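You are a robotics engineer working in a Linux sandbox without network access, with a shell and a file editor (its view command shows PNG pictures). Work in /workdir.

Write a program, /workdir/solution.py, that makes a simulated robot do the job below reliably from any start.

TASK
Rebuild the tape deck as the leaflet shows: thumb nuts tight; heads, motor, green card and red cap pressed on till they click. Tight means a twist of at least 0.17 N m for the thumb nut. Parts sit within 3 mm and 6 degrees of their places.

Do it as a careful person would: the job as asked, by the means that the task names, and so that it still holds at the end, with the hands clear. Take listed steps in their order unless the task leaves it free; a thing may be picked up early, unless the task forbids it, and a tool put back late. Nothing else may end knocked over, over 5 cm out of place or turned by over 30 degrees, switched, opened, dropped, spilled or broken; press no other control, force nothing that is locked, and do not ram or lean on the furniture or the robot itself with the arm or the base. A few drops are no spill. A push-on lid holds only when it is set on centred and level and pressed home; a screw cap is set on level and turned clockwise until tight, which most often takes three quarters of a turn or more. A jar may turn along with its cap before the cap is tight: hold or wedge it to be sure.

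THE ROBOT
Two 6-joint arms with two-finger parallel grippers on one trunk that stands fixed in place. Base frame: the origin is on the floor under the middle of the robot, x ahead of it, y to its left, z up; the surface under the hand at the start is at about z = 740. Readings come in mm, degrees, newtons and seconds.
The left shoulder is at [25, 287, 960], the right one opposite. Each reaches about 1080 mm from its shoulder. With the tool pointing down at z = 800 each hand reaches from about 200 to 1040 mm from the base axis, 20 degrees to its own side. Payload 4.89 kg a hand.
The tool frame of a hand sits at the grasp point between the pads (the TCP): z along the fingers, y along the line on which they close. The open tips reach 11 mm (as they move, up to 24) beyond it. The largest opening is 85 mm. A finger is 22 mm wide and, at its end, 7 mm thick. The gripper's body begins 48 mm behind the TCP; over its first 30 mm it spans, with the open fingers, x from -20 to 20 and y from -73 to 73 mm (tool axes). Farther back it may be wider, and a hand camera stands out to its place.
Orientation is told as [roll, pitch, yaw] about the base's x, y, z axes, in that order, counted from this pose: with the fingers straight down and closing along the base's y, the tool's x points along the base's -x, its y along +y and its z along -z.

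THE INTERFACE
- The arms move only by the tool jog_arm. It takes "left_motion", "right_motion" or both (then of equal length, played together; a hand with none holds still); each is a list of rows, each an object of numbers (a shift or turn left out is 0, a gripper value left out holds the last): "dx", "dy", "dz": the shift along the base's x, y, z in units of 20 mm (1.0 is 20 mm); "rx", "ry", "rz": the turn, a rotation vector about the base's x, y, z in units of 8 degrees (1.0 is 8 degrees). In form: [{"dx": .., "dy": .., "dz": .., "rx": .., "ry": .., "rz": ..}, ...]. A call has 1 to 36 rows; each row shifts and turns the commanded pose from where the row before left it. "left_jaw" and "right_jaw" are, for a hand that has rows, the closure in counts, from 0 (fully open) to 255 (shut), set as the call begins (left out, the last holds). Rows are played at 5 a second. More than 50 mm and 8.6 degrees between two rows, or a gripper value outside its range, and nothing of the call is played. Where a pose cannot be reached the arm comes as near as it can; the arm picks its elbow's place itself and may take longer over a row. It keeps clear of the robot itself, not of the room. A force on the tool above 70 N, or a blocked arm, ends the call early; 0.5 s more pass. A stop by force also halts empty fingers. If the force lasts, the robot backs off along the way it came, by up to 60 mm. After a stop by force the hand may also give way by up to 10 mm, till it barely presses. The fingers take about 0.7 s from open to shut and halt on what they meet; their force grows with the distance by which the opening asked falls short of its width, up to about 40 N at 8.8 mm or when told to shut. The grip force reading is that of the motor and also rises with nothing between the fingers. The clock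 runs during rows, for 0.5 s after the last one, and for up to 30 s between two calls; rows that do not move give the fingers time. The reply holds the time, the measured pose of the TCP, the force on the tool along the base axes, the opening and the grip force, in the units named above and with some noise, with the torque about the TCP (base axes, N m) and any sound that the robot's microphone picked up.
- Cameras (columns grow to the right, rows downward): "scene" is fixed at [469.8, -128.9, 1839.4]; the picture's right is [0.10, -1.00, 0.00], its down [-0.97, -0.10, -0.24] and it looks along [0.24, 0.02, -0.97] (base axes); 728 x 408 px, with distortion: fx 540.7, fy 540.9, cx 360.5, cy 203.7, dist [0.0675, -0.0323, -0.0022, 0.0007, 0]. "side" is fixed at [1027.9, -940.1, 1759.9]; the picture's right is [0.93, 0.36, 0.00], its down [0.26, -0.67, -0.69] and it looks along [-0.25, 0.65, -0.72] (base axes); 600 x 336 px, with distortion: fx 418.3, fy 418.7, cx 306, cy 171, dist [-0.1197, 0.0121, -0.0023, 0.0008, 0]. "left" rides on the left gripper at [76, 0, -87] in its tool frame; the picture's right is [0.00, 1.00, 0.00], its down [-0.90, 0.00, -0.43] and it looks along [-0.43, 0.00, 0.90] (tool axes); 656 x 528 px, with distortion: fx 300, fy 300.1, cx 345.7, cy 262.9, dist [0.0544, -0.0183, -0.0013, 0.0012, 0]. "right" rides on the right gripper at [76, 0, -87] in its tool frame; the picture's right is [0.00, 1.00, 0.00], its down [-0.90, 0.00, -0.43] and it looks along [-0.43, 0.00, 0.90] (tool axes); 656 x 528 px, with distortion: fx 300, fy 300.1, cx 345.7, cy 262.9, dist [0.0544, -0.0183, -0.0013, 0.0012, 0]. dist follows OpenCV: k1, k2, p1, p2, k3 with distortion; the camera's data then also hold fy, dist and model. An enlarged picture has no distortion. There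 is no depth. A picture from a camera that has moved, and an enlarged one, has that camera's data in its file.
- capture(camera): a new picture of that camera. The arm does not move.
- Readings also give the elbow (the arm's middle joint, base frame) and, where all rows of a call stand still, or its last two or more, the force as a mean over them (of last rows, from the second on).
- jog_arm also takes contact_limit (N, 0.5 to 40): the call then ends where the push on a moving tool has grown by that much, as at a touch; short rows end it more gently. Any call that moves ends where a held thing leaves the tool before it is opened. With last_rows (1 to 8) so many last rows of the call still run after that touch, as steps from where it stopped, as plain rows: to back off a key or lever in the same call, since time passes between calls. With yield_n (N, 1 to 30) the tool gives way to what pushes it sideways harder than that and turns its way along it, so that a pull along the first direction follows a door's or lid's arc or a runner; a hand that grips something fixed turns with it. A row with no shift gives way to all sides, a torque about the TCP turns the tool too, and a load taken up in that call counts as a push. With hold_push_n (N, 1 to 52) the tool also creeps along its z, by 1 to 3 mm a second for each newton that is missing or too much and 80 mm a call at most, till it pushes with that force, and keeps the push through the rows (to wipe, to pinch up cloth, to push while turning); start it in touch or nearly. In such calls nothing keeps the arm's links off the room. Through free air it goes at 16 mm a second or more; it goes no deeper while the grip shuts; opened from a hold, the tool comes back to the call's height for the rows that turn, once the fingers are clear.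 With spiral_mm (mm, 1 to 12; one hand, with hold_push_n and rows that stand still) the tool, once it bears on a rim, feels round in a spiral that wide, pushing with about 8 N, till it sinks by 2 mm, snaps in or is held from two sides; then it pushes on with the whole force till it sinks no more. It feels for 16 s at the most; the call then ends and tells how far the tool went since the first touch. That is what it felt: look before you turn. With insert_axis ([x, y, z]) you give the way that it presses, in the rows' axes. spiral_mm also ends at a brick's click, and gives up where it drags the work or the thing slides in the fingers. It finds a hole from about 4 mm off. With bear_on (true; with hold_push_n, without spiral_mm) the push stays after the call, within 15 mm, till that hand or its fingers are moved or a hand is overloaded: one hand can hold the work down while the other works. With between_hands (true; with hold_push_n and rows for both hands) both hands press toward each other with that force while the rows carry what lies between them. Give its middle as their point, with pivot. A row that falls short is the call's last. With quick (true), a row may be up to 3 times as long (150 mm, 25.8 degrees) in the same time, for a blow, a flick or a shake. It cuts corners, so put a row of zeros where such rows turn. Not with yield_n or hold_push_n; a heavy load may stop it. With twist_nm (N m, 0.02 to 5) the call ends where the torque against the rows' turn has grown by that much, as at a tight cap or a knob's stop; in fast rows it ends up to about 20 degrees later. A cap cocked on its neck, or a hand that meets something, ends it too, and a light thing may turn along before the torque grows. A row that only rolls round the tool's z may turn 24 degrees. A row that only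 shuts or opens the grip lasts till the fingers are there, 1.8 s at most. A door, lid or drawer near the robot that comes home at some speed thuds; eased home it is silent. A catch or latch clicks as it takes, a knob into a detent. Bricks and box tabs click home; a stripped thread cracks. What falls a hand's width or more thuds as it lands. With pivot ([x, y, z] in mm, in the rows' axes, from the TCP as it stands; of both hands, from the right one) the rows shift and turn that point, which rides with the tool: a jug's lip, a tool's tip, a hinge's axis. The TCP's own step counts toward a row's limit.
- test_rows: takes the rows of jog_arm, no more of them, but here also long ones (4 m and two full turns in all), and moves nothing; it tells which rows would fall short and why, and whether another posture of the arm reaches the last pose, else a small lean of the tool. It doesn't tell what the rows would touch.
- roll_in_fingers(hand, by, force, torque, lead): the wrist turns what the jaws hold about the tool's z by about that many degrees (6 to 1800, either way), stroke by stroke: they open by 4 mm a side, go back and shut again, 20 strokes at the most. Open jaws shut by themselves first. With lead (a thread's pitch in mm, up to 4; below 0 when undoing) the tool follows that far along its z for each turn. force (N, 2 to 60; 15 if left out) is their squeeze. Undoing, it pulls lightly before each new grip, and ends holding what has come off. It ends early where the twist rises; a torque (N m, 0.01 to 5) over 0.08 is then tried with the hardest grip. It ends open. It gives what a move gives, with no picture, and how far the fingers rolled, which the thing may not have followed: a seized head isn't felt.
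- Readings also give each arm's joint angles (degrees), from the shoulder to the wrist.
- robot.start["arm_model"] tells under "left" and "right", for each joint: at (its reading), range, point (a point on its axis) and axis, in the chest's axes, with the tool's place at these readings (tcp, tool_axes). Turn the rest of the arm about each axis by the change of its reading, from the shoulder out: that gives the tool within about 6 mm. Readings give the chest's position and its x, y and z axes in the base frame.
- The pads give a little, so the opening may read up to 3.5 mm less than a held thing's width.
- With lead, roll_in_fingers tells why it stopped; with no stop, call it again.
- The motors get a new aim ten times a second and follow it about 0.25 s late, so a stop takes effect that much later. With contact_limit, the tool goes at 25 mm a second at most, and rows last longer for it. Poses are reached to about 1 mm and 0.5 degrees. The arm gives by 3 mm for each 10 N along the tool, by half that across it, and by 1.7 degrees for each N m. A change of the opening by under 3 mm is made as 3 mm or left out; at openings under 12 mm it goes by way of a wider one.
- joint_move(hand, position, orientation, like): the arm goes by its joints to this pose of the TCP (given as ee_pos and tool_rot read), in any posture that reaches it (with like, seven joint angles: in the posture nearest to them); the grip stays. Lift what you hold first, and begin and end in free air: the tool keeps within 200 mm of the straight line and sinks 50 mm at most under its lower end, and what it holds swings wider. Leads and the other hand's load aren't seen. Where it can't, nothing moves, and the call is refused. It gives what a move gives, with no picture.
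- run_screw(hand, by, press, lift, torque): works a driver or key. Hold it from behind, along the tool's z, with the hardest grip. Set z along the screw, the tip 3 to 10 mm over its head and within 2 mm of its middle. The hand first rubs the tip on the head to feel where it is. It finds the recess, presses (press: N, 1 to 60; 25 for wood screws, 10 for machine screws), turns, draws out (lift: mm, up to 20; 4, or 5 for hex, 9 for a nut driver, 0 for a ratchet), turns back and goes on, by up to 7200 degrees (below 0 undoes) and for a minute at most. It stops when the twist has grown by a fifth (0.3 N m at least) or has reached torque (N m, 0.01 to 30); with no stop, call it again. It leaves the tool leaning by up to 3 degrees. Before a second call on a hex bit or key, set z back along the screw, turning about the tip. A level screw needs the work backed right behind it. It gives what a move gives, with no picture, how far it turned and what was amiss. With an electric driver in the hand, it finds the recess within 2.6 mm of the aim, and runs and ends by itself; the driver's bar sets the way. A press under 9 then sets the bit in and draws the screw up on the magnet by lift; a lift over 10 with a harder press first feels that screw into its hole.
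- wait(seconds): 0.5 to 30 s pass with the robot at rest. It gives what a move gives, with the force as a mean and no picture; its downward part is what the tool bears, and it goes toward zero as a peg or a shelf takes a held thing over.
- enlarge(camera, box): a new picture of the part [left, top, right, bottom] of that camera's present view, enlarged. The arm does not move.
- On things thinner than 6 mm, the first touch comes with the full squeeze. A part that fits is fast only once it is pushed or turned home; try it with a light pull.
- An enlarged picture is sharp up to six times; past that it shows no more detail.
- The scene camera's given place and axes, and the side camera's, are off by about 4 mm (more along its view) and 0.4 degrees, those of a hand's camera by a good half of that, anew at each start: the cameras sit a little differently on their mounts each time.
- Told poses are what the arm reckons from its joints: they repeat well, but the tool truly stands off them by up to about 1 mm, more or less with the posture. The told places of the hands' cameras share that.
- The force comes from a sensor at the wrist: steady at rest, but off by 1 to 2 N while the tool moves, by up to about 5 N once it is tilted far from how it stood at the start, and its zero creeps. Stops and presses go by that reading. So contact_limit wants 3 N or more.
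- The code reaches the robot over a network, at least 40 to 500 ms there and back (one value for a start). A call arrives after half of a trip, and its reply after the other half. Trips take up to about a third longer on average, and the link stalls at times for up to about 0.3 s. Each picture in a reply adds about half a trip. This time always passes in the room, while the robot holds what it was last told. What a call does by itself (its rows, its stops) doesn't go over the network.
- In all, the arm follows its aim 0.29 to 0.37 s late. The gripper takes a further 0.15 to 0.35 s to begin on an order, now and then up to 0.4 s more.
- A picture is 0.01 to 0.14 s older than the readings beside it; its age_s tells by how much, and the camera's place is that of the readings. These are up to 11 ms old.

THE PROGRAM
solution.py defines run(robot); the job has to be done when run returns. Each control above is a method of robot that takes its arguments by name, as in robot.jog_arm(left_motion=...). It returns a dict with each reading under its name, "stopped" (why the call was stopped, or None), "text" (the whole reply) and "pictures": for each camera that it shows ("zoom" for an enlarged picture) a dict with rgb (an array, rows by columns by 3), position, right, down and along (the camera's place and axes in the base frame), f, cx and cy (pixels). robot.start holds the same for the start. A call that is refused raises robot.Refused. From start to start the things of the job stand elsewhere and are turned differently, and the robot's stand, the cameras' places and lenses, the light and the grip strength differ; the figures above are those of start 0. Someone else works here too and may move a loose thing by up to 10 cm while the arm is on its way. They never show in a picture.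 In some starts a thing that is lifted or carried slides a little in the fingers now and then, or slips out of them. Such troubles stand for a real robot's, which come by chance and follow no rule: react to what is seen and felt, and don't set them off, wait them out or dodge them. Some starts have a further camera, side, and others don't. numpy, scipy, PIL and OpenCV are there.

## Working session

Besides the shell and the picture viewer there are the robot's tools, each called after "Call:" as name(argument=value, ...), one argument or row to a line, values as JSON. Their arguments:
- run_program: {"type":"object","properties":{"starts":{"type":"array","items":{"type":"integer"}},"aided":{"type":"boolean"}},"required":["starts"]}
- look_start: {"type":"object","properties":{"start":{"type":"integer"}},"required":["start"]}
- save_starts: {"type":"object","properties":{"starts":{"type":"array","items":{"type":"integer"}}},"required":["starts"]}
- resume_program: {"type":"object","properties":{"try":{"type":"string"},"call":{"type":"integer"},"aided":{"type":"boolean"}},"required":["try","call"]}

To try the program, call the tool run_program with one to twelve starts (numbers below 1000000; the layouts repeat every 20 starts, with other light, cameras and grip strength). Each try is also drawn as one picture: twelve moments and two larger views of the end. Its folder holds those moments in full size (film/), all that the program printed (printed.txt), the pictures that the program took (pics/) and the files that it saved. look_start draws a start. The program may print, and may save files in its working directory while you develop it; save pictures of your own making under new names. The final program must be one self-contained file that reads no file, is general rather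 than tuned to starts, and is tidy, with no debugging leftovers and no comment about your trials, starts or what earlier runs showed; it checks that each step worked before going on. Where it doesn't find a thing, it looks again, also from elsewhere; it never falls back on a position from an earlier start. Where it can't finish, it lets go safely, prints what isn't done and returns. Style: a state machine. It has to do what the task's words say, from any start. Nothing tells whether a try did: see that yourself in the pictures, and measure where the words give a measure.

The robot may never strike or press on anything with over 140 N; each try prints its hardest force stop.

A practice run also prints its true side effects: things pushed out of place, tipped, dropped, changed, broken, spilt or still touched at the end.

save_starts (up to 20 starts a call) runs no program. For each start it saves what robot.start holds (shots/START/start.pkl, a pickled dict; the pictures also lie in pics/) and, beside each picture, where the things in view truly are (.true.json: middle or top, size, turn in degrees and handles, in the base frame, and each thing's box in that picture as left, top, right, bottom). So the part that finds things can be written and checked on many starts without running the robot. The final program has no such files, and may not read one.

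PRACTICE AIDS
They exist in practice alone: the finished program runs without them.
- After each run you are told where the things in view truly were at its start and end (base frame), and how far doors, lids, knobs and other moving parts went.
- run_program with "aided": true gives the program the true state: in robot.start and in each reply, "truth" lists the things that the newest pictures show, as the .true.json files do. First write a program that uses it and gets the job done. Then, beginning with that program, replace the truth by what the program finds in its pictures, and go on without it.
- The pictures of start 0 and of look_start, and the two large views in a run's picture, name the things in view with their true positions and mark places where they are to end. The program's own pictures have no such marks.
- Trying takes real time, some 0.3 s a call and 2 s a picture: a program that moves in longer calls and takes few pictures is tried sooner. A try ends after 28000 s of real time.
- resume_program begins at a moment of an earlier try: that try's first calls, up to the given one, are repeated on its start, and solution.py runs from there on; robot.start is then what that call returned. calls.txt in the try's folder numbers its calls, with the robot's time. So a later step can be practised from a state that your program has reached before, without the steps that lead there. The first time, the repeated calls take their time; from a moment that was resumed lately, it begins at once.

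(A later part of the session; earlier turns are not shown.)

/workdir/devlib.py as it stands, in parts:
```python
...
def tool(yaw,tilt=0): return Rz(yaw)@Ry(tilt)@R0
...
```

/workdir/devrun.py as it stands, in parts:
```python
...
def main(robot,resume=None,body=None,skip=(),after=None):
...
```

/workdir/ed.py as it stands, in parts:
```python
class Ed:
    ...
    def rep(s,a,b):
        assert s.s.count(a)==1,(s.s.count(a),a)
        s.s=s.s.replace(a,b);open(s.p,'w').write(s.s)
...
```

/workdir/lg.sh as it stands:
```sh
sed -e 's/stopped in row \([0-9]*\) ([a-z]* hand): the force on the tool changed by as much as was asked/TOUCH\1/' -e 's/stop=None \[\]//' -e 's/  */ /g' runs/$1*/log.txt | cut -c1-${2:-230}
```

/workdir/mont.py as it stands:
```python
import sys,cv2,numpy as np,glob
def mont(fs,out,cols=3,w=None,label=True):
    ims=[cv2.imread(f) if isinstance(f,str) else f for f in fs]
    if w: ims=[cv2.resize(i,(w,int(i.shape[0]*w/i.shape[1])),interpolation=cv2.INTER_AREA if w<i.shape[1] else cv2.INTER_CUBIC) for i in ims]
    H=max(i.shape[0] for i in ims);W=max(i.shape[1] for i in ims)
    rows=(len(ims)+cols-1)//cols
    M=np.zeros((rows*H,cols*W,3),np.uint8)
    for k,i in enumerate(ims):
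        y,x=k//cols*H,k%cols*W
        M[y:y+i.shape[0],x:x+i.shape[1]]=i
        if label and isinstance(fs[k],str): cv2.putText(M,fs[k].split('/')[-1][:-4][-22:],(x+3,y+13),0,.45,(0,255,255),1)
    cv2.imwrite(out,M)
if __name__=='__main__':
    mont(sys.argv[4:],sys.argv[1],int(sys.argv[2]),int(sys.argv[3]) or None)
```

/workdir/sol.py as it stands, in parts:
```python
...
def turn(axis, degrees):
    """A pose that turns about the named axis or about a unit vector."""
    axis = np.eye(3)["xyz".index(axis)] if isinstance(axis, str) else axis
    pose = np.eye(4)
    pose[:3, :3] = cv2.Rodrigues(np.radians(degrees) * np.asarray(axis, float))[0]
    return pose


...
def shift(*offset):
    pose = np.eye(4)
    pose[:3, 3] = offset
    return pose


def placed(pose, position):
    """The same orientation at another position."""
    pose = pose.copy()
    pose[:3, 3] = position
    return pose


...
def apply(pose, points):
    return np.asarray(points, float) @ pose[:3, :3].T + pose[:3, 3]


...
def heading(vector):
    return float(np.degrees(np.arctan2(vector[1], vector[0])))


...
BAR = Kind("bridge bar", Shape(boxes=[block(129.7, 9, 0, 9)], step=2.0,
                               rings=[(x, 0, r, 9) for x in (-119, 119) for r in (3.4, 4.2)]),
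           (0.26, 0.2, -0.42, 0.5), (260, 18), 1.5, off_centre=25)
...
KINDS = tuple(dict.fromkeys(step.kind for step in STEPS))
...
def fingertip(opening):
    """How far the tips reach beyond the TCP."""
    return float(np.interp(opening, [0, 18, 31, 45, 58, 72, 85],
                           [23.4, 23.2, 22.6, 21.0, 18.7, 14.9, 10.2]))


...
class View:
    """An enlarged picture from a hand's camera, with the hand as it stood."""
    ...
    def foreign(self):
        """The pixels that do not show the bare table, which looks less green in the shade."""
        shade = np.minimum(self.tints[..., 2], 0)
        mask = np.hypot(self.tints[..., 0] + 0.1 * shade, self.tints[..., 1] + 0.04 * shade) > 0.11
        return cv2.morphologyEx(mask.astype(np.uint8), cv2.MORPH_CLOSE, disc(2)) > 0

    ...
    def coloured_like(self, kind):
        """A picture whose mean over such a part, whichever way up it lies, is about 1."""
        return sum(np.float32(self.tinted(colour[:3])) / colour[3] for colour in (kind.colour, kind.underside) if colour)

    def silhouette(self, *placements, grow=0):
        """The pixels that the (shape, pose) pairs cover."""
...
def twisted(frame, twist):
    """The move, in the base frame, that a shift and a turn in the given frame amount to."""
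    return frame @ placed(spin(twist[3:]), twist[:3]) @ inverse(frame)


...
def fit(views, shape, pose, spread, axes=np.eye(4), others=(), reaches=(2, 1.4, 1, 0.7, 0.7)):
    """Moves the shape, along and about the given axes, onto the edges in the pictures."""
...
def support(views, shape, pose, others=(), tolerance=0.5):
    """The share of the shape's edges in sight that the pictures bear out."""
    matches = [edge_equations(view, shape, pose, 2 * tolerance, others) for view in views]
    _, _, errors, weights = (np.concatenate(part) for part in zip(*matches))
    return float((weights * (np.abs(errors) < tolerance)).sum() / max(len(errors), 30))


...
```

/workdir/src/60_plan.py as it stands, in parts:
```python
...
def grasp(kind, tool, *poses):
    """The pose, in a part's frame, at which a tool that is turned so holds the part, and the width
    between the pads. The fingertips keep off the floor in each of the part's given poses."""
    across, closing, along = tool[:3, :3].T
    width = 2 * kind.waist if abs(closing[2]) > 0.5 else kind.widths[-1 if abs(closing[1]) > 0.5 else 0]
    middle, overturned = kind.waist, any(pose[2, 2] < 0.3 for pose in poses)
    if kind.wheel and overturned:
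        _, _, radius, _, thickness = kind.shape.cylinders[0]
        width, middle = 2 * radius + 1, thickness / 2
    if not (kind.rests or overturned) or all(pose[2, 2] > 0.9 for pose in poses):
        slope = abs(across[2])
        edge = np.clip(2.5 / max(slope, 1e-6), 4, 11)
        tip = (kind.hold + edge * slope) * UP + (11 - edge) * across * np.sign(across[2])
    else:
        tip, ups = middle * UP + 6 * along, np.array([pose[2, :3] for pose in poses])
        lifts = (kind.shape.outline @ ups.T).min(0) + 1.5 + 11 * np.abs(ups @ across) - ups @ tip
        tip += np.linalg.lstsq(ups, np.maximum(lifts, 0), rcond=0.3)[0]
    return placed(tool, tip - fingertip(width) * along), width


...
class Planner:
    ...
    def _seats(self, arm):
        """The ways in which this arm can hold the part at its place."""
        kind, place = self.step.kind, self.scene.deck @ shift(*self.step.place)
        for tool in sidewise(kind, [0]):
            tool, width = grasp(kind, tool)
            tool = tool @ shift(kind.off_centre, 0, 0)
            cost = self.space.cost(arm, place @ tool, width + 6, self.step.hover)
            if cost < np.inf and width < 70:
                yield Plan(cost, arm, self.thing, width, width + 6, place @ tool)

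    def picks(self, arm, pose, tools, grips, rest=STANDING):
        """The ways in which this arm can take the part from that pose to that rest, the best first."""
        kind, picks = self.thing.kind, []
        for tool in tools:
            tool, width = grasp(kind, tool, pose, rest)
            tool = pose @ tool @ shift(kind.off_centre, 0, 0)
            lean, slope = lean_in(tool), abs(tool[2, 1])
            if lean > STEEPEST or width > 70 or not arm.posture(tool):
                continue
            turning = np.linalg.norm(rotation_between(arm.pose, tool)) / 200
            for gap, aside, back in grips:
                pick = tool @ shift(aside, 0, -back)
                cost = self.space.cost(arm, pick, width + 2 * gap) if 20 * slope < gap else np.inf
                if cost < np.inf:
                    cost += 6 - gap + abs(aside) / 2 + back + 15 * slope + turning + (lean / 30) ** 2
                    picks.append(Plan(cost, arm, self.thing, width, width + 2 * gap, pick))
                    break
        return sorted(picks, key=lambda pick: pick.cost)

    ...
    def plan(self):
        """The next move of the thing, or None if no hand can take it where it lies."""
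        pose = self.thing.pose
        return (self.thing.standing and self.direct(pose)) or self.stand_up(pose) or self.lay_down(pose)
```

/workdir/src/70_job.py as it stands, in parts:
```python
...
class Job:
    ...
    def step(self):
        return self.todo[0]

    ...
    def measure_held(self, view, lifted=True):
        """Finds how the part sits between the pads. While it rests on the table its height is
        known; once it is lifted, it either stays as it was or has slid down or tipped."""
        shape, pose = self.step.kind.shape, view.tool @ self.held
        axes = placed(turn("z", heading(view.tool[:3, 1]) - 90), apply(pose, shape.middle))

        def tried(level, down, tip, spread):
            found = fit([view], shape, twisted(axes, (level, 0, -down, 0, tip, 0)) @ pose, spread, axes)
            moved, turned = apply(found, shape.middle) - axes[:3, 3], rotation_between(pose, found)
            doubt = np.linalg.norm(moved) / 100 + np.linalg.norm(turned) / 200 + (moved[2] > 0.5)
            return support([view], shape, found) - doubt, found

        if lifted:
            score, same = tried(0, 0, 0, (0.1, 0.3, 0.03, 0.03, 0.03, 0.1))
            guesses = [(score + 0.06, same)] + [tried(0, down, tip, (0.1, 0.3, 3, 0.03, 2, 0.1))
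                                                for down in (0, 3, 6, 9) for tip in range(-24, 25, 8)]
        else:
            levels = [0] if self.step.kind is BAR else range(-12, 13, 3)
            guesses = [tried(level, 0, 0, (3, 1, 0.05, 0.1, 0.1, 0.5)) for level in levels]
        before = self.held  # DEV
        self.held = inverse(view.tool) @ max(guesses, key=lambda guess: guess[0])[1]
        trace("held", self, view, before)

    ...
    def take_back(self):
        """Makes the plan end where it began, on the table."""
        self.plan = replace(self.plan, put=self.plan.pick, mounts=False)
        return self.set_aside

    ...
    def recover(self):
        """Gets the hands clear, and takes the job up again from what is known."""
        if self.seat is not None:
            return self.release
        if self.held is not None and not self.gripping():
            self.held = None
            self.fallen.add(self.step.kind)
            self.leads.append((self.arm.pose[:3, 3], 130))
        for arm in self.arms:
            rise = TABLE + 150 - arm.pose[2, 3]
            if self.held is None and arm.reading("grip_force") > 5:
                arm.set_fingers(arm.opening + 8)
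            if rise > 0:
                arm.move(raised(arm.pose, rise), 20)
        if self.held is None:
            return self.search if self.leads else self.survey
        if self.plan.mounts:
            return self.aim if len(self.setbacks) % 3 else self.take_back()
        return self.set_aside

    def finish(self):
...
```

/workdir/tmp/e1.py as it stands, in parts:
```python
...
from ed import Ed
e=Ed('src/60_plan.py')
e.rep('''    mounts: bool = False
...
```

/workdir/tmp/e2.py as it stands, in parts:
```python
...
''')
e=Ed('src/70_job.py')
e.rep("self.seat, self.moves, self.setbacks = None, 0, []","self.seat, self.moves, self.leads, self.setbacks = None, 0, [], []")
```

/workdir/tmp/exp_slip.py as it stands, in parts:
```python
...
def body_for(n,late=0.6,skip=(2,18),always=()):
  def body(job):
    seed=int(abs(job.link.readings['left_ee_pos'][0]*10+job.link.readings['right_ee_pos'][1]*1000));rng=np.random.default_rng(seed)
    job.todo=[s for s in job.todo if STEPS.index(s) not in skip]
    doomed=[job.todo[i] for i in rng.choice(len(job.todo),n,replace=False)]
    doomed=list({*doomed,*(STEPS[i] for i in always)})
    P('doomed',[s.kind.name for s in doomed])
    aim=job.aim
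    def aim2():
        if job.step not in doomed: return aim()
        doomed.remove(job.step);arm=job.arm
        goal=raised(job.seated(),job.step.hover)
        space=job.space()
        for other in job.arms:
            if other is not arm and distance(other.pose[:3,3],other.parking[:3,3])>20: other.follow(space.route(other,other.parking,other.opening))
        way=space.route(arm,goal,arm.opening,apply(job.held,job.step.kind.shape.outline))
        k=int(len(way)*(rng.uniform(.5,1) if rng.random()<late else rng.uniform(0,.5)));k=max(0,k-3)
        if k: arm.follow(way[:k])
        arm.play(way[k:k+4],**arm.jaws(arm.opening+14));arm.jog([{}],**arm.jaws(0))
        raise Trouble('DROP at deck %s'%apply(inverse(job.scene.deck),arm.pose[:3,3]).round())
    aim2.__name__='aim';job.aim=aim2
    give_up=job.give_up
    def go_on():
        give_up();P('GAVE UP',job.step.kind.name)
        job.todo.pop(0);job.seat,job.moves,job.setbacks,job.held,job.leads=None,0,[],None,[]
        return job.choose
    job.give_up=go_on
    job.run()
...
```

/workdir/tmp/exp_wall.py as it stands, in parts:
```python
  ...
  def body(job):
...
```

```bash
cd /workdir && python scan.py 037; grep -c TIPPED runs/037*/log.txt; grep -l "hardest press" runs/037*/log.txt; grep -h "   finished" runs/037*/log.txt | sed -e 's/.*M \[/[/' | cut -c1-60 | head -40
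```

```text
037_start115 clicks 5 nips -0.21 -0.2 -0.19
     77 shiny dru: the right arm was stopped in row 5 (right hand): the held thing left t
     198 guide rol: the right arm was stopped in row 7 (right hand): the held thing left t
037_start116 clicks 5 nips -0.28 the hardest at 70 N' the hardest at 70 N'
     271 red cap: the red cap does not go on
     280 red cap: the red cap has missed its pin
     287 red cap: the red cap has missed its pin
     535 thumb nut: the fingers missed the thumb nut
037_start117 clicks 5 nips -0.19 -0.21 -0.18
     121 pinch rol: the fingers missed the pinch roller
     256 erase hea: the left arm was stopped in row 6 (left hand): the held thing left the
037_start118 clicks 5 nips -0.17 -0.17 -0.22
     147 guide rol: the right arm was stopped in row 12 (right hand): the held thing left 
     373 motor: 374 ['heard: thud']
     373 motor: the right arm was stopped in row 5 (right hand): the held thing left t
     443 idler gea: the right arm was stopped in row 4 (right hand): the held thing left t
     546 bridge ba: the left arm was stopped in row 11 (left hand): the held thing left th
     563 bridge ba: the fingers missed the bridge bar
     584 bridge ba: the fingers missed the bridge bar
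037_start119 clicks 5 nips -0.19 0.22! 0.23! -0.17 -0.11
037_start120 clicks 5 nips 0.24! -0.17 -0.22 0.21! -0.22
     62 dull drum: 63 ['heard: thud']
     62 dull drum: the left arm was stopped in row 10 (left hand): the held thing left th
     163 guide rol: the fingers missed the guide roller
     286 erase hea: the left arm was stopped in row 5 (left hand): the held thing left the
     452 black ree: the left arm was stopped in row 5 (left hand): the held thing left the
037_start121 clicks 5 nips 0.15! -0.21 -0.17 -0.19
037_start122 clicks 5 nips -0.12 -0.2 -0.16
     299 green car: 305 ['heard: thud']
     299 green car: the left arm was stopped in row 6 (left hand): the held thing left the
     499 thumb nut: the left arm was stopped in row 15 (left hand): the held thing left th
037_start123 clicks 5 nips -0.16 -0.17 0.21! -0.14
     77 shiny dru: the fingers missed the shiny drum half
     229 audio hea: the left arm was stopped in row 8 (left hand): the held thing left the
037_start125 clicks 5 nips -0.18 -0.17 0.24! 0.27! -0.19
     505 thumb nut: deck 0.59
     505 thumb nut: deck 0.52
runs/037_start115/log.txt:0
runs/037_start116/log.txt:0
runs/037_start117/log.txt:0
runs/037_start118/log.txt:0
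runs/037_start119/log.txt:0
runs/037_start120/log.txt:1
runs/037_start121/log.txt:0
runs/037_start122/log.txt:0
runs/037_start123/log.txt:0
runs/037_start125/log.txt:0
[0.03, 0.06, 0.22] stop=None []
[0.0, -0.19, 0.23] stop=None []
[-0.13, -0.13, 0.16] stop=None []
[-0.21, 0.03, 0.16] stop=None []
[0.38, 0.04, 0.19] stop=None ['stops so far: 1, the hardest 
[0.27, 0.05, 0.29] stop=None ['stops so far: 1, the hardest 
[-0.35, -0.05, 0.18] stop=None []
[-0.27, 0.12, 0.19] stop=None []
[0.02, -0.01, 0.26] stop=None []
[0.09, -0.13, 0.16] stop=None []
[-0.04, 0.03, 0.17] stop=None []
[0.23, -0.14, 0.17] stop=None []
[0.07, 0.05, 0.2] stop=None []
[-0.14, 0.07, 0.15] stop=None []
[0.02, -0.06, 0.28] stop=None []
[0.01, -0.06, 0.09] stop=None []
[0.11, 0.0, 0.18] stop=None []
[0.04, 0.02, 0.19] stop=None []
[0.01, -0.15, 0.14] stop=None []
[0.16, 0.05, 0.18] stop=None []
[0.26, -0.1, 0.14] stop=None []
[0.07, 0.05, 0.24] stop=None []
[0.08, -0.06, 0.22] stop=None []
[0.14, 0.12, 0.25] stop=None []
[0.04, 0.07, 0.19] stop=None []
[0.1, -0.1, 0.19] stop=None []
[-0.14, 0.02, 0.22] stop=None []
[0.03, -0.06, 0.27] stop=None []
[0.06, -0.22, 0.19] stop=None []
[-0.25, 0.12, 0.19] stop=None []
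```

```bash
cd /workdir && . ./f.sh; cat f.sh; f 037_start116 255 320 230
```

```text
f () 
{ 
    sh lg.sh $1 400 | sed -e 's/stopped in row [0-9]* ([a-z]* hand): //; s/; the commanded pose.*trip//; s/; the commanded pose[^[]*/ /; s/the [a-z]* tool went since the first touch/went/; s/open [0-9.]* grip [0-9]* //; s/ real=.*//' | awk -v a="$2" -v b="$3" '/^==/{match($0,/call [0-9]+/);c=substr($0,RSTART+5,RLENGTH-5)+0} c>=a&&c<=b' | grep -v -E '^== (choose|release|check|recover)|lifted' | cut -c1-${4:-190}
}
== pick [red cap] call 256 t=617
 plan right 2.2 w13 (612,248,765 y90 l-0) (665,-168,815 y17 l0) mounts
 gripped F [0.8, -0.7, 0.0] M [0.1, 0.1, 0.01] 
 #90 held [ 3.27 0.73 25.51] change [ 4.07 0.35 0.01 -0. -0. -0. ] support 0.59
== aim [red cap] call 262 t=628
 #91 held [ 3.28 0.8 25.51] change [ 0.01 0.08 0. 0. -0. -0. ] support 0.60
 #92 deck change [-0.07 -0.14 0. -0. -0. -0.12] support 0.83
 #93 held [ 3.29 0.81 25.51] change [ 0.01 0.01 0. 0. -0. -0. ] support 0.64
 #94 deck change [-0.14 0.19 0. -0. -0. 0.01] support 0.88
== lower [red cap] call 266 t=633
 entry off [ 0.01 -0.28 11.18 -0.19 -0.06 -0.28] F [0.2, -0.9, -0.6] M [0.12, 0.03, 0.0] 
 lowered off [ 0.41 0.12 6.78 -0.12 0.38 0.12] F [0.3, -0.3, 0.5] M [0.07, 0.1, 0.0] stop=TOUCH4 []
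 wiggled off [ 0.51 0.32 6.78 0.13 -0.07 0.12] F [0.3, 0.0, 12.4] M [0.09, 0.11, 0.0] 
 wiggled off [ 3.21 0.52 1.98 0.18 -0.57 0.12] F [8.0, 1.0, 18.1] M [0.21, -0.04, 0.01] 
== press [red cap] call 271 t=647
 pushed off [ 3.71 0.82 -0.82 0.28 -0.23 0.12] F [2.6, 0.8, 26.2] M [0.24, 0.21, 0.03] 
 pushed off [ 3.91 0.42 -0.82 0.38 -0.2 0.12] F [1.2, -0.8, 33.3] M [0.33, 0.32, 0.04] 
 pushed off [ 4.41 0.42 -1.12 0.18 -0.26 0.12] F [-0.4, 0.2, 2.0] M [0.11, 0.1, -0.01] stop=the force on the tool passed its limit at 70 N (the readings are from after the stop) ['stops so far: 1, the hardest at 70 N']
 #95 deck change [-0.34 0.17 -0. 0. -0. -0.02] support 0.86
 #96 rise -1.0:0.38 4.2:0.39 *7.5:0.50
 TROUBLE the red cap does not go on F [-0.4, 0.2, 2.0] M [0.11, 0.1, -0.01] stop=None ['2.34 times; it has an f, cx and cy of its own']
== aim [red cap] call 276 t=656
 #97 held [ 3.29 0.87 25.51] change [-0. 0.06 0. 0. 0. 0. ] support 0.37
 #98 deck change [ 0.35 0.01 0. -0. -0. 0. ] support 0.85
 #99 held [ 3.27 0.82 29.92] change [-0.02 -0.05 4.41 0. 0.01 -0. ] support 0.55
 #100 deck change [ 0.02 -0.09 0. -0. -0. -0.01] support 0.88
== lower [red cap] call 280 t=660
 entry off [ 0.18 0.04 10.57 -0. 0.01 -0.38] F [0.4, -1.0, -0.1] M [0.13, 0.07, 0.01] stop=None ['stops so far: 1, the hardest at 70 N']
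 lowered off [ 0.08 0.24 -3.23 -0. 0.01 0.12] F [0.5, -0.6, 0.0] M [0.11, 0.11, 0.03] stop=None ['stops so far: 1, the hardest at 70 N']
 TROUBLE the red cap has missed its pin F [0.5, -0.6, 0.0] M [0.11, 0.11, 0.03] stop=None ['stops so far: 1, the hardest at 70 N']
== aim [red cap] call 283 t=666
 #101 held [ 3.27 0.82 29.92] change [ 0.01 -0.01 0. 0. -0. -0. ] support 0.36
 #102 deck change [-0.12 -0.23 0. -0. -0. 0.02] support 0.84
 #103 held [ 3.27 0.8 29.92] change [-0. -0.02 -0. 0. -0. 0. ] support 0.42
 #104 deck change [ 0.01 0.26 0. 0. -0. -0.05] support 0.87
== lower [red cap] call 287 t=669
 entry off [-0.1 -0.21 11.47 -0. 0.01 -0.38] F [0.9, -0.8, -0.6] M [0.11, 0.13, 0.01] stop=None ['stops so far: 1, the hardest at 70 N']
 lowered off [ 0.6 0.29 -3.13 0.09 0.04 0.12] F [0.6, 0.2, 0.4] M [0.09, 0.1, 0.01] stop=None ['stops so far: 1, the hardest at 70 N']
 TROUBLE the red cap has missed its pin F [0.6, 0.2, 0.4] M [0.09, 0.1, 0.01] stop=None ['stops so far: 1, the hardest at 70 N']
== set_aside [red cap] call 290 t=674
 #105 held [ 3.28 0.83 29.92] change [ 0. 0.03 0. 0. -0. 0. ] support 0.31
 put F [-0.1, -0.4, 0.3] M [0.05, 0.01, 0.02] stop=TOUCH7 ['stops so far: 1, the hardest at 70 N']
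== approach [red cap] call 296 t=687
 #106 [('red cap', 0.9)]
== pick [red cap] call 298 t=689
 plan right 0.4 w13 (613,247,765 y90 l-0) (665,-168,815 y77 l0) mounts
 gripped F [0.7, -0.4, -0.4] M [0.05, 0.12, 0.02] stop=None ['stops so far: 1, the hardest at 70 N']
 #107 held [-0.12 -0.02 25.4 ] change [ 0.2 0.72 -0. 0. -0. 0. ] support 0.61
== aim [red cap] call 304 t=700
 #108 held [-0.12 0.05 25.4 ] change [ 0. 0.07 -0. -0. -0. -0. ] support 0.61
 #109 deck change [ 0.12 -0.1 0. -0. -0. -0.09] support 0.90
 #110 held [-0.12 0.06 25.4 ] change [ 0. 0. 0. -0. -0. 0.] support 0.63
 #111 deck change [-0.23 -0.55 -0. 0. 0. 0.11] support 0.84
== lower [red cap] call 308 t=705
 entry off [-0.84 0.4 11.18 -0.07 -0.29 0.09] F [0.9, -1.0, -0.7] M [0.14, 0.13, 0.0] stop=None ['stops so far: 1, the hardest at 70 N']
 lowered off [ 0.16 -0. 1.48 -0.02 -0.1 0.09] F [0.4, -1.2, -0.5] M [0.16, 0.05, 0.01] stop=TOUCH5 ['stops so far: 1, the hardest at 70 N']
== press [red cap] call 312 t=712
 pushed off [ 0.16 0.3 1.18 0.1 -0.44 0.09] F [-2.9, -1.1, 22.3] M [0.17, 0.15, 0.01] stop=None ['stops so far: 1, the hardest at 70 N']
 SOUND 314 ['heard: snap']
 pushed off [-0.14 0.3 -0.12 -0.01 -0.51 0.19] F [-5.9, -2.1, 33.0] M [0.11, 0.22, 0.02] stop=None ['stops so far: 1, the hardest at 70 N']
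 #112 pre [ 0.09 -0.04 -0.12] support 0.84
 #113 deck change [-0.01 0.46 0. -0. -0. -0.01] support 0.89
 #114 rise *-0.3:0.73 -0.2:0.73 4.4:0.52
== next_step [red cap] call 318 t=722
== approach [green card] call 318 t=722
 #115 [('bridge ba', 0.94), ('green car_', 0.74)]
```

```bash
cd /workdir && . ./f.sh; f 037_start118 535 625 200; grep -B12 -A8 TIPPED runs/037_start120/log.txt | cut -c1-200
```

```text
 #195 deck change [-0.16 -0.02 -0. 0. -0. 0.18] support 0.83
 #196 rise *-0.0:0.62 0.0:0.62 3.3:0.45 11.2:0.29
== next_step [large cam gear] call 538 t=1176
== approach [bridge bar] call 538 t=1176
 #197 [('bridge ba', 0.94)]
== pick [bridge bar] call 540 t=1179
 plan left 1.0 w18 (497,-15,765 y-92 l-0) (732,-139,824 y90 l0) mounts
 gripped F [-0.2, -0.7, 0.1] M [0.11, -0.01, 0.01] 
 #198 held [-25.46 -0.09 24.38] change [-0.67 1.03 0.01 0. 0.01 0.18] support 0.92
== aim [bridge bar] call 546 t=1190
 TROUBLE the left arm was the held thing left the tool [-0.3, -0.6, -0.2] M [0.08, -0.03, 0.0] stop=stopped in row 11 (left hand): the held thing left the tool; the commanded pose is now the measured 
== search [bridge bar] call 549 t=1195
 #199 [('thumb nut', 0.89), ('unknown t', 0.0)]
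 #200 hunt [587. -70. 778.] [-0.24 -0.12 0.96] 0.84 | [593. -74. 779.] [-0.23 -0.1 0.97] 0.73 | [581. -66. 777.] [-0.24 -0.11 0.96] 0.72
== inspect [bridge bar] call 557 t=1213
 #203 hunt [587. -70. 777.] [-0.25 -0.13 0.96] 0.86 | [581. -66. 776.] [-0.25 -0.13 0.96] 0.73 | [603. -81. 779.] [-0.17 -0.18 0.97] 0.43
== pick [bridge bar] call 563 t=1260
 plan right 9.0 w18 (568,-68,811 y-24 l26) (739,-469,781 y-30 l35) aside
 gripped F [-0.2, -0.6, 0.4] M [0.03, -0.04, -0.1] 
 TROUBLE the fingers missed the bridge bar F [-0.2, -0.6, 0.4] M [0.03, -0.04, -0.1] 
== search [bridge bar] call 570 t=1290
 #206 [('unknown t', 0.0)]
 #207 hunt [581. -66. 776.] [-0.23 -0.1 0.97] 0.69 | [578. -64. 776.] [-0.23 -0.1 0.97] 0.65 | [610. -84. 781.] [-0.23 -0.1 0.97] 0.62
== inspect [bridge bar] call 578 t=1309
 #210 hunt [587. -70. 778.] [-0.23 -0.09 0.97] 0.81 | [594. -74. 779.] [-0.22 -0.09 0.97] 0.68 | [581. -66. 777.] [-0.23 -0.09 0.97] 0.67
== pick [bridge bar] call 584 t=1356
 plan right 8.4 w18 (569,-67,811 y-25 l26) (739,-469,781 y-30 l35) aside
 gripped F [-0.6, 0.2, 0.3] M [-0.06, -0.09, -0.09] 
 TROUBLE the fingers missed the bridge bar F [-0.6, 0.2, 0.3] M [-0.06, -0.09, -0.09] 
== search [bridge bar] call 590 t=1382
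 #213 [('unknown t', 0.0)]
 #214 hunt [600. -78. 780.] [-0.23 -0.1 0.97] 0.68 | [576. -62. 776.] [-0.23 -0.1 0.97] 0.66 | [617. -88. 783.] [-0.23 -0.1 0.97] 0.61
== inspect [bridge bar] call 598 t=1401
 #217 hunt [581. -66. 776.] [-0.22 -0.08 0.97] 0.72 | [600. -78. 779.] [-0.22 -0.08 0.97] 0.71 | [576. -63. 775.] [-0.22 -0.08 0.97] 0.68
== pick [bridge bar] call 604 t=1448
 plan right 6.4 w18 (559,-58,801 y-29 l6) (733,-465,773 y-30 l15) aside
 gripped F [-0.7, -0.4, 0.8] M [0.06, -0.1, -0.05] 
 #220 held [-26.99 0.18 27.09] change [ 0.31 0.44 0.12 -0.04 -0.07 0.38] support 0.69
== set_aside [bridge bar] call 610 t=1470
 #221 held [-26.99 -0.08 27.09] change [-0. -0.26 -0. 0.02 -0. -0.08] support 0.55
 put F [-1.3, -0.9, 0.6] M [0.12, -0.21, -0.09] stop=TOUCH6 []
== inspect [bridge bar] call 616 t=1482
 #222 hunt [ 757. -478. 744.] [0. 0.01 1. ] 0.87 | [ 750. -475. 745.] [0.01 0.02 1. ] 0.74 | [ 744. -472. 745.] [0.01 0.02 1. ] 0.70
== pick [bridge bar] call 622 t=1497
 plan right 0.9 w18 (735,-466,765 y-30 l0) (732,-139,824 y90 l0) mounts
 gripped F [-1.0, -1.1, -0.1] M [0.13, -0.16, -0.03] 
 #225 held [-25.04 0.3 24.92] change [-0.36 -0.34 0. -0. 0.01 -0.07] support 0.85
== approach [guide roller] call 185 t=571 real=744
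  #57 [('guide rol', 0.96)]
== pick [guide roller] call 188 t=583 real=754
  plan right 4.2 w13 (700,225,769 y-0 l-0) (841,-78,798 y14 l-0) mounts
   gripped open 12.7 grip 34 F [0.1, -0.4, 0.0] M [0.08, -0.01, 0.01] stop=None []
  #58 held [-0.49 -0.07 29.4 ] change [-0.13  0.16  0.    0.   -0.   -0.  ] support 0.90
   lifted open 12.7 grip 35 F [0.5, 0.1, -1.1] M [0.0, 0.06, -0.03] stop=None []
== aim [guide roller] call 194 t=595 real=765
  #59 held [-3.22 -0.08 29.69] change [ -2.73  -0.01   0.29  -0.   -15.34  -0.03] support 0.55
  #60 deck change [ 0.29  0.28  0.   -0.   -0.    0.03] support 0.92
== set_aside [guide roller] call 196 t=598 real=770
  #61 held [-3.22 -0.08 29.69] change [ 0. -0. -0.  0.  0.  0.] support 0.50
   TIPPED None
   put open 12.7 grip 34 F [0.5, 0.4, 1.3] M [0.03, 0.04, -0.01] stop=stopped in row 7 (right hand): the force on the tool changed by as much as was asked; the commanded pose now lies on the row's lin
== choose [guide roller] call 202 t=611 real=785
== approach [guide roller] call 202 t=611 real=785
  #62 [('guide rol', 0.96)]
== pick [guide roller] call 204 t=614 real=788
  plan right 4.3 w13 (701,224,769 y-0 l-0) (841,-78,798 y14 l-0) mounts
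   gripped open 12.7 grip 34 F [0.0, 0.5, 0.4] M [-0.06, -0.01, 0.01] stop=None []
  #63 held [ 0.2  -0.01 28.5 ] change [ 0.06  0.03  0.    0.   -0.    0.  ] support 0.89
```

```bash
cd /workdir && d=runs/037_start116/dbg; python mont.py tmp/m.png 3 520 $d/090_* $d/091_* $d/093_* $d/096_* $d/099_* $d/107_*; cat dbg.py | head -30
```

```text
import numpy as np,cv2
import sol
def overlay(view,items,others=(),text='',scale=1):
    im=np.ascontiguousarray(view.rgb[...,::-1].astype(np.uint8))
    if scale!=1: im=cv2.resize(im,None,fx=scale,fy=scale,interpolation=cv2.INTER_CUBIC)
    for k,(shape,pose) in enumerate(items):
        _,px,_,_=view.edges(shape,pose,others)
        for p in px: cv2.circle(im,tuple((((p+.5)*scale-.5)*16).astype(int)),10,[(0,0,255),(255,255,0),(255,0,255)][k%3],-1,cv2.LINE_AA,4)
    cv2.putText(im,text,(4,18),0,.6,(0,255,255),1,cv2.LINE_AA)
    return im
```

View /workdir/tmp/m.png

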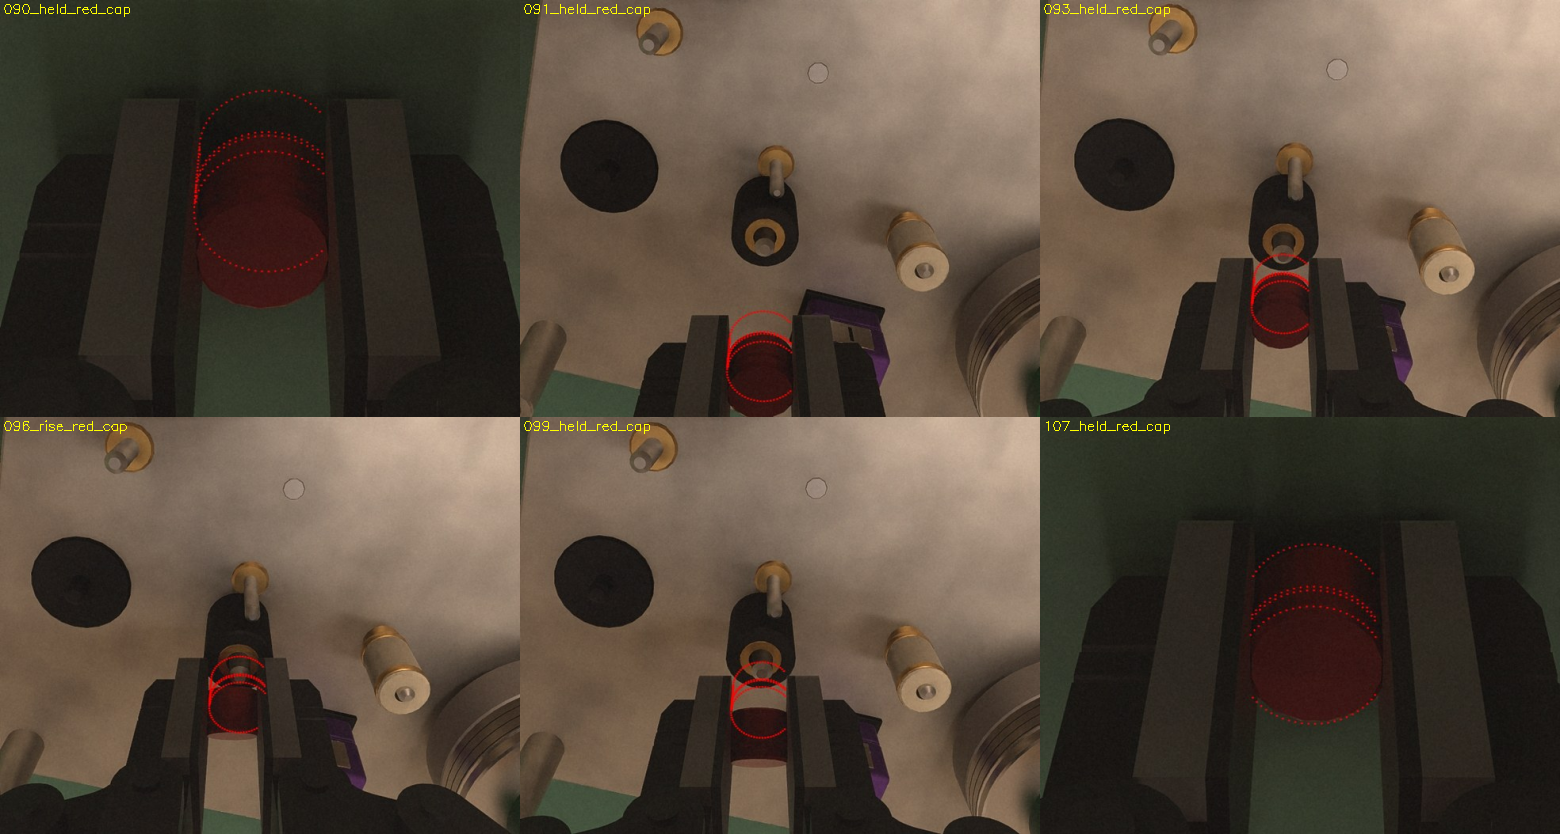

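```bash
cd /workdir && cat tmp/lv.py; cat > tmp/t_held.py <<'E'
import sys,glob,pickle;sys.path[:0]=['/workdir','/workdir/tmp']
import devrun
from sol import *
K={k.name:k for k in KINDS}
def load(f):
    D=pickle.load(open(f,'rb'));return View(D['pic'],D['tool'],D['mount'],D['opening'],D['hue']),D
rows=[]
for f in sorted(g for p in sys.argv[2:] for g in glob.glob('/workdir/runs/%s*/dbg/*_held_*.jpg'%p)):
    p=f.replace('/dbg/','/views/');p=p[:p.rindex('/')+4]+'.pkl'
    view,D=load(p);kind=K[D['kind']];shape=kind.shape;pose=view.tool@D['before']
    if apply(pose,shape.outline)[:,2].min()>745 or kind is BAR: continue
    axes=placed(turn("z",heading(view.tool[:3,1])-90),apply(pose,shape.middle))
    covered=view.silhouette((view.gripper,view.tool));col=view.coloured_like(kind);out=[]
    for level in range(-12,13,3):
        found=fit([view],shape,twisted(axes,(level,0,0,0,0,0))@pose,(3,1,0.05,0.1,0.1,0.5),axes)
        moved=(apply(found,shape.middle)-axes[:3,3])@axes[:3,:3];body=view.silhouette((shape,found))&~covered
        out.append((moved[0],support([view],shape,found),col[body].mean() if body.any() else 0,view.foreign[body].mean() if body.any() else 0))
    rows.append((f.split('/')[3],f.split('/')[-1][:3],kind.name,np.array(out)))
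pickle.dump(rows,open(sys.argv[1],'wb'));print(len(rows))
E
(python tmp/t_held.py tmp/h1.pkl 037 036 > tmp/c1.txt 2>&1 & python tmp/t_held.py tmp/h2.pkl 034 031 > tmp/c2.txt 2>&1; wait); cat tmp/c1.txt tmp/c2.txt
```

```text
import sys,pickle;sys.path.insert(0,'/workdir')
import numpy as np,cv2,sol,dbg
from sol import *
np.set_printoptions(precision=2,suppress=True,linewidth=200)
K={k.name:k for k in KINDS}
def lv(run,n):
    d=pickle.load(open('/workdir/runs/%s/views/%03d.pkl'%(run,n),'rb'))
    if 'hue' not in d:
        try:
            i=int(np.argmin([np.abs(m-d['mount']).sum() for m in d['state']['mounts']]));d['hue']=table_hue(cv2.imread('/workdir/runs/%s/pics/000_%s.png'%(run,HANDS[i]))[...,::-1])
        except Exception: d['hue']=np.array([-.24,-.26])
    v=View(d['pic'],d['tool'],d['mount'],d['opening'],d['hue']);v.opening=d['opening'];return v,d
def diff(a,b): return np.r_[b[:3,3]-a[:3,3],rotation_between(a,b)]
385
515
```

```bash
cd /workdir && cat > tmp/t_held2.py <<'E'
import pickle,numpy as np,collections
np.set_printoptions(precision=2,suppress=True,linewidth=200)
rows=pickle.load(open('tmp/h1.pkl','rb'))+pickle.load(open('tmp/h2.pkl','rb'))
def pick(o,w,prior): 
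    c=o[:,2]/max(o[:,2].max(),1e-6);s=o[:,1]-np.abs(o[:,0])/prior+w*c;return s
M=collections.defaultdict(list)
for run,n,k,o in rows:
    s=pick(o,0,100);b=s.argmax();oth=np.abs(o[:,0]-o[b,0])>1.5
    m=[s[b]-s[oth].max() if oth.any() else 1]
    for w in (.3,.6):
        t=pick(o,w,100);m.append(t[~oth].max()-t[oth].max() if oth.any() else 1)
    M[k].append((*m,o[b,0]))
    if min(m)<0.03 or abs(o[b,0])>2.5: print(run,n,k,'best',o[b],'margins',np.array(m),'rival',o[oth][pick(o,.6,100)[oth].argmax()])
for k,v in M.items(): v=np.array(v);print('%-18s'%k,len(v),'min',v[:,:3].min(0),'p10',np.percentile(v[:,:3],10,axis=0),'shift',np.percentile(np.abs(v[:,3]),[50,95,100]))
E
python tmp/t_held2.py
```

```text
036_start106 059 audio head best [0.81 0.96 1.82 1.  ] margins [0.03 0.03 0.04] rival [-0.76  0.94  1.79  0.99]
036_start106 074 erase head best [1.84 0.98 0.   1.  ] margins [0. 0. 0.] rival [0.3  0.96 0.   0.99]
036_start106 088 erase head best [2.8  0.96 0.   1.  ] margins [0.16 0.16 0.16] rival [4.79 0.82 0.   1.  ]
036_start106 111 green card best [-2.51  0.53  0.93  0.94] margins [ 0.05 -0.   -0.05] rival [-0.63  0.47  1.18  0.97]
036_start107 075 erase head best [2.69 0.85 0.   1.  ] margins [0.42 0.42 0.42] rival [-7.9   0.48  0.    0.87]
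036_start107 100 green card best [2.63 0.86 1.8  0.99] margins [0.44 0.46 0.48] rival [-5.64  0.45  1.67  0.88]
036_start107 128 motor best [0.67 0.84 0.84 0.94] margins [ 0.01 -0.   -0.02] rival [4.35 0.86 0.89 0.99]
036_start108 053 erase head best [2.92 0.75 0.   1.  ] margins [0.13 0.13 0.13] rival [-9.02  0.68  0.    1.  ]
036_start109 105 green card best [2.38 0.68 0.32 0.78] margins [0.2  0.12 0.03] rival [-1.36  0.47  0.45  0.75]
036_start109 119 green card best [6.07 0.66 0.13 0.95] margins [0.09 0.07 0.06] rival [15.58  0.66  0.14  0.95]
036_start109 124 green card best [0.34 0.65 0.3  0.71] margins [0.2  0.11 0.01] rival [2.26 0.47 0.43 0.73]
036_start109 133 motor best [3.61 0.82 1.57 0.98] margins [0.04 0.05 0.06] rival [0.15 0.75 1.5  0.94]
036_start111 149 green card best [-2.6   0.57  1.24  0.95] margins [0.21 0.15 0.08] rival [0.07 0.34 1.62 0.97]
036_start111 152 green card best [-0.07  0.58  0.41  0.66] margins [ 0.16  0.06 -0.04] rival [1.82 0.44 0.6  0.67]
036_start112 077 audio head best [2.41 0.97 0.36 1.  ] margins [0.02 0.04 0.05] rival [0.4  0.92 0.35 0.99]
036_start112 128 green card best [-0.09  0.68  0.74  0.97] margins [ 0.19  0.07 -0.06] rival [2.51 0.52 1.25 0.98]
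036_start112 140 motor best [3.75 0.85 0.5  0.42] margins [0.04 0.05 0.06] rival [0.9  0.79 0.48 0.41]
037_start115 112 green card best [-2.1   0.71  1.49  0.97] margins [ 0.13  0.06 -0.01] rival [0.4  0.56 1.95 0.98]
037_start116 090 red cap best [-4.07  0.59  0.03  0.97] margins [ 0.   -0.14 -0.28] rival [0.17 0.55 0.06 1.  ]
037_start116 116 green card best [-2.58  0.75  0.79  0.84] margins [0.07 0.05 0.04] rival [4.34 0.7  0.84 0.89]
037_start118 093 erase head best [0.04 0.98 0.   0.98] margins [0.01 0.01 0.01] rival [1.97 0.99 0.   1.  ]
037_start120 093 erase head best [0.65 0.99 0.04 0.99] margins [ 0.01 -0.03 -0.07] rival [2.27 0.99 0.04 1.  ]
037_start120 122 green card best [-2.76  0.69  0.72  0.94] margins [0.17 0.12 0.06] rival [-0.56  0.5   0.91  0.97]
037_start121 108 green card best [-2.64  0.89  1.08  0.89] margins [0.1  0.1  0.11] rival [-4.25  0.8   1.05  0.89]
037_start122 066 audio head best [-0.1   0.96  1.7   1.  ] margins [ 0.01 -0.01 -0.02] rival [2.49 0.97 1.77 1.  ]
037_start122 081 erase head best [0.6  0.97 0.   0.99] margins [0.01 0.   0.  ] rival [2.4  0.98 0.   1.  ]
037_start122 102 green card best [-2.47  0.63  1.06  0.96] margins [ 0.17  0.07 -0.03] rival [0.19 0.45 1.6  0.98]
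037_start123 084 audio head best [2.54 0.98 2.18 1.  ] margins [0.1  0.11 0.13] rival [0.3  0.86 2.1  1.  ]
037_start123 119 green card best [-2.83  0.84  1.18  0.86] margins [0.06 0.06 0.06] rival [-1.13  0.76  1.2   0.88]
031_start71 110 audio head best [0.2  0.95 1.24 0.99] margins [ 0.   -0.   -0.01] rival [2.1  0.97 1.27 1.  ]
031_start72 083 audio head best [-0.51  0.96  0.71  0.99] margins [0.01 0.01 0.01] rival [1.07 0.95 0.72 1.  ]
031_start72 137 green card best [-0.39  0.74  0.83  0.97] margins [ 0.25  0.12 -0.01] rival [2.48 0.51 1.44 0.99]
031_start73 181 motor best [3.5  0.91 0.66 0.95] margins [0.02 0.03 0.05] rival [0.73 0.87 0.63 0.92]
031_start74 121 audio head best [2.77 0.98 2.15 1.  ] margins [0.48 0.53 0.58] rival [-6.93  0.54  1.81  0.87]
031_start74 133 erase head best [2.47 0.97 0.   1.  ] margins [0.03 0.03 0.03] rival [0.21 0.92 0.   0.99]
031_start74 157 green card best [-2.79  0.71  1.37  0.98] margins [0.2  0.13 0.06] rival [-0.15  0.48  1.79  0.99]
031_start74 189 motor best [-3.43  0.8   1.24  0.83] margins [0.26 0.25 0.25] rival [-0.69  0.52  1.25  0.9 ]
031_start75 118 erase head best [3.53 0.95 0.   1.  ] margins [0.19 0.19 0.19] rival [5.42 0.78 0.   1.  ]
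031_start75 139 green card best [-2.4   0.67  1.34  0.97] margins [ 0.11  0.04 -0.03] rival [0.1  0.53 1.75 0.98]
031_start76 158 green card best [2.79 0.69 1.04 0.95] margins [0.07 0.09 0.11] rival [-5.68  0.63  1.    0.88]
031_start76 172 motor best [-0.62  0.79  0.41  0.93] margins [ 0.   -0.01 -0.02] rival [2.01 0.8  0.43 0.96]
034_start104 102 green card best [-2.68  0.64  1.2   0.97] margins [0.17 0.09 0.  ] rival [-0.04  0.44  1.68  0.98]
034_start104 114 motor best [2.65 0.84 0.41 0.94] margins [0.08 0.09 0.09] rival [4.79 0.76 0.41 0.95]
034_start106 081 erase head best [0.32 0.96 0.   0.99] margins [0.01 0.01 0.01] rival [1.98 0.97 0.   1.  ]
034_start106 102 green card best [-1.27  0.6   0.86  0.95] margins [ 0.15  0.05 -0.06] rival [1.96 0.45 1.36 0.97]
034_start108 068 audio head best [4.59 0.97 1.99 1.  ] margins [0.03 0.04 0.05] rival [2.72 0.92 1.92 1.  ]
034_start110 048 thumb nut best [-0.84  0.91  0.42  0.99] margins [0.01 0.01 0.  ] rival [1.19 0.9  0.42 1.  ]
034_start110 094 audio head best [0.25 0.97 1.94 0.98] margins [ 0.01 -0.   -0.02] rival [2.34 0.99 2.01 1.  ]
034_start110 127 green card best [-2.73  0.69  2.36  0.97] margins [0.18 0.13 0.07] rival [-0.29  0.48  2.89  0.98]
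034_start111 130 black reel table best [-0.01  0.37  1.37  0.99] margins [0.01 0.03 0.05] rival [-1.6   0.37  1.29  0.94]
034_start112 099 green card best [-2.95  0.54  0.88  0.94] margins [0.17 0.1  0.04] rival [-0.34  0.35  1.16  0.97]
034_start112 102 green card best [0.19 0.88 0.69 0.93] margins [0.07 0.05 0.03] rival [2.26 0.83 0.75 0.94]
034_start112 111 motor best [1.27 0.82 0.42 0.37] margins [ 0.01 -0.01 -0.03] rival [4.65 0.85 0.45 0.39]
034_start113 099 green card best [-2.63  0.67  1.62  0.98] margins [ 0.13  0.06 -0.01] rival [-0.15  0.51  2.11  0.99]
034_start113 102 green card best [-0.21  0.85  0.68  0.87] margins [0.08 0.05 0.03] rival [1.86 0.79 0.74 0.88]
034_start113 111 motor best [4.19 0.95 0.34 0.77] margins [0.09 0.08 0.08] rival [5.72 0.87 0.35 0.79]
034_start114 071 audio head best [2.51 0.94 2.05 1.  ] margins [0.41 0.46 0.52] rival [-7.59  0.58  1.7   0.87]
034_start114 083 erase head best [0.56 0.91 0.   0.99] margins [0.04 0.03 0.03] rival [2.58 0.89 0.   0.99]
pinch roller       46 min [0.05 0.09 0.1 ] p10 [0.42 0.45 0.46] shift [0.21 0.87 1.53]
guide roller       75 min [0.16 0.15 0.14] p10 [0.4  0.42 0.42] shift [0.25 0.57 0.8 ]
audio head         77 min [ 0.   -0.01 -0.02] p10 [0.08 0.1  0.1 ] shift [0.25 2.43 4.59]
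erase head         78 min [ 0.   -0.03 -0.07] p10 [0.07 0.07 0.07] shift [0.27 2.5  3.53]
red cap            42 min [ 0.   -0.14 -0.28] p10 [0.19 0.24 0.25] shift [0.21 0.66 4.07]
green card         88 min [ 0.05 -0.   -0.06] p10 [0.07 0.06 0.  ] shift [0.59 2.78 6.07]
motor              85 min [ 0.   -0.01 -0.03] p10 [0.09 0.09 0.08] shift [0.26 3.28 4.19]
idler gear         38 min [0.19 0.2  0.12] p10 [0.21 0.22 0.22] shift [0.23 0.47 0.7 ]
small gear         38 min [0.12 0.15 0.14] p10 [0.2  0.23 0.23] shift [0.23 0.42 0.48]
dull drum half     31 min [0.19 0.2  0.21] p10 [0.52 0.51 0.49] shift [0.21 0.5  0.6 ]
shiny drum half    32 min [0.3  0.32 0.32] p10 [0.41 0.4  0.39] shift [0.14 0.76 0.98]
thumb nut          178 min [0.01 0.01 0.  ] p10 [0.4  0.4  0.39] shift [0.27 1.5  2.31]
black reel table   32 min [0.01 0.03 0.05] p10 [0.06 0.08 0.09] shift [0.18 0.45 0.49]
white reel table   29 min [0.11 0.12 0.13] p10 [0.13 0.15 0.16] shift [0.13 0.56 0.8 ]
large cam gear     31 min [0.16 0.18 0.2 ] p10 [0.2  0.21 0.23] shift [0.15 0.78 0.91]
```

```bash
cd /workdir && python - <<'E'
from ed import Ed
e=Ed('src/70_job.py')
e.rep('''            levels = [0] if self.step.kind is BAR else range(-12, 13, 3)
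            guesses = [tried(level, 0, 0, (3, 1, 0.05, 0.1, 0.1, 0.5)) for level in levels]
''','''            levels = [] if self.step.kind is BAR else (-12, -9, -6, -3, 3, 6, 9, 12)
            (score, same), *guesses = (tried(level, 0, 0, (3, 1, 0.05, 0.1, 0.1, 0.5)) for level in (0, *levels))
            guesses.append((score + 0.15 * self.plan.mounts, same))
''')
e.rep('''        if self.plan.mounts:
            return self.aim if len(self.setbacks) % 3 else self.take_back()
        return self.set_aside
''','''        return self.take_back() if self.plan.mounts else self.set_aside
''')
e=Ed('src/60_plan.py')
e.rep('''    return placed(tool, tip - fingertip(width) * along), width
''','''    tip[0] += np.copysign(kind.off_centre, across[0])
    return placed(tool, tip - fingertip(width) * along), width
''')
e.rep('''            tool = tool @ shift(kind.off_centre, 0, 0)
''','')
e.rep('''            tool = pose @ tool @ shift(kind.off_centre, 0, 0)
''','''            tool = pose @ tool
''')
E
sh build.sh; grep -n "take_back" src/*.py; python tmp/t_plans.py sol > tmp/c1.txt 2>&1; diff <(sed 's/ [0-9]*s$//' tmp/c1.txt) <(sed 's/ [0-9]*s$//' tmp/c2.txt) | head; head -3 tmp/c1.txt
```

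```text
src/70_job.py:209:    def take_back(self):
src/70_job.py:361:        return self.lower if self.held_straight() else self.take_back()
src/70_job.py:526:        return self.take_back() if self.plan.mounts else self.set_aside
src/70_job.py:538:                self.take_back()()
1,20c1
< 12 1:1 1:0 1:1 1:0 1:1 1:0 2:8 2:6 1:3 2:10 2:6 1:0 1:1 1:0 1:3 1:1 1:1 2:4 1:1
< 11 1:1 2:4 2:6 1:0 1:2 1:1 2:9 2:6 1:3 2:9 2:8 1:0 1:1 1:0 1:3 2:5 1:3 1:0 1:0
<  9 1:2 ? 1:1 1:2 1:1 1:2 2:8 2:7 1:5 2:9 2:6 1:1 1:0 1:1 2:7 1:1 1:2 1:1 2:5
<  8 1:0 1:1 1:0 1:0 1:2 1:0 2:9 2:6 1:2 2:10 2:7 1:0 1:1 1:0 1:2 1:0 1:1 1:3 1:0
<  7 1:0 1:0 1:0 1:1 1:3 1:2 2:9 2:8 1:3 2:10 2:8 1:0 1:1 1:0 1:0 1:1 1:4 1:0 1:1
<  6 1:0 1:0 1:0 1:0 1:1 1:0 3:10 2:6 1:3 2:9 2:7 1:0 1:0 1:0 1:3 1:0 1:1 1:0 1:0
< 14 2:3 1:1 1:1 1:1 1:1 1:1 2:9 2:7 2:8 2:12 2:7 2:5 1:1 2:4 1:3 1:3 1:2 2:6 1:1
< 13 1:0 1:0 1:1 1:1 1:1 1:0 2:8 2:6 1:3 2:10 2:6 1:0 1:1 1:1 1:4 1:1 1:2 1:2 1:0
< 10 1:0 1:0 1:1 1:1 1:1 1:1 2:9 2:6 1:3 2:10 2:6 1:1 1:1 1:0 1:3 1:0 1:1 1:1 1:0
12 1:1 1:0 1:1 1:0 1:1 1:0 2:8 2:6 1:3 2:10 2:6 1:0 1:1 1:0 1:3 1:1 1:1 2:4 1:1 2s
11 1:1 2:4 2:6 1:0 1:2 1:1 2:9 2:6 1:3 2:9 2:8 1:0 1:1 1:0 1:3 2:5 1:3 1:0 1:0 3s
 9 1:2 ? 1:1 1:2 1:1 1:2 2:8 2:7 1:5 2:9 2:6 1:1 1:0 1:1 2:7 1:1 1:2 1:1 2:5 3s
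```

```bash
cd /workdir && grep -c inf tmp/c1.txt; sed -i 's/    doomed=list({\*doomed,\*(STEPS\[i\] for i in always)})/    doomed+=[STEPS[i] for i in always]/' tmp/exp_slip.py && grep -n "always" tmp/exp_slip.py && cat > solution.py <<'E'
import sys; sys.path[:0]=['/workdir','/workdir/tmp']
import devrun,exp_slip
def run(robot): devrun.main(robot,body=exp_slip.body_for(2,late=0.9,skip=(17,18),always=(16,16,16)))
E
```

```text
1
3:def body_for(n,late=0.6,skip=(2,18),always=()):
8:    doomed+=[STEPS[i] for i in always]
```

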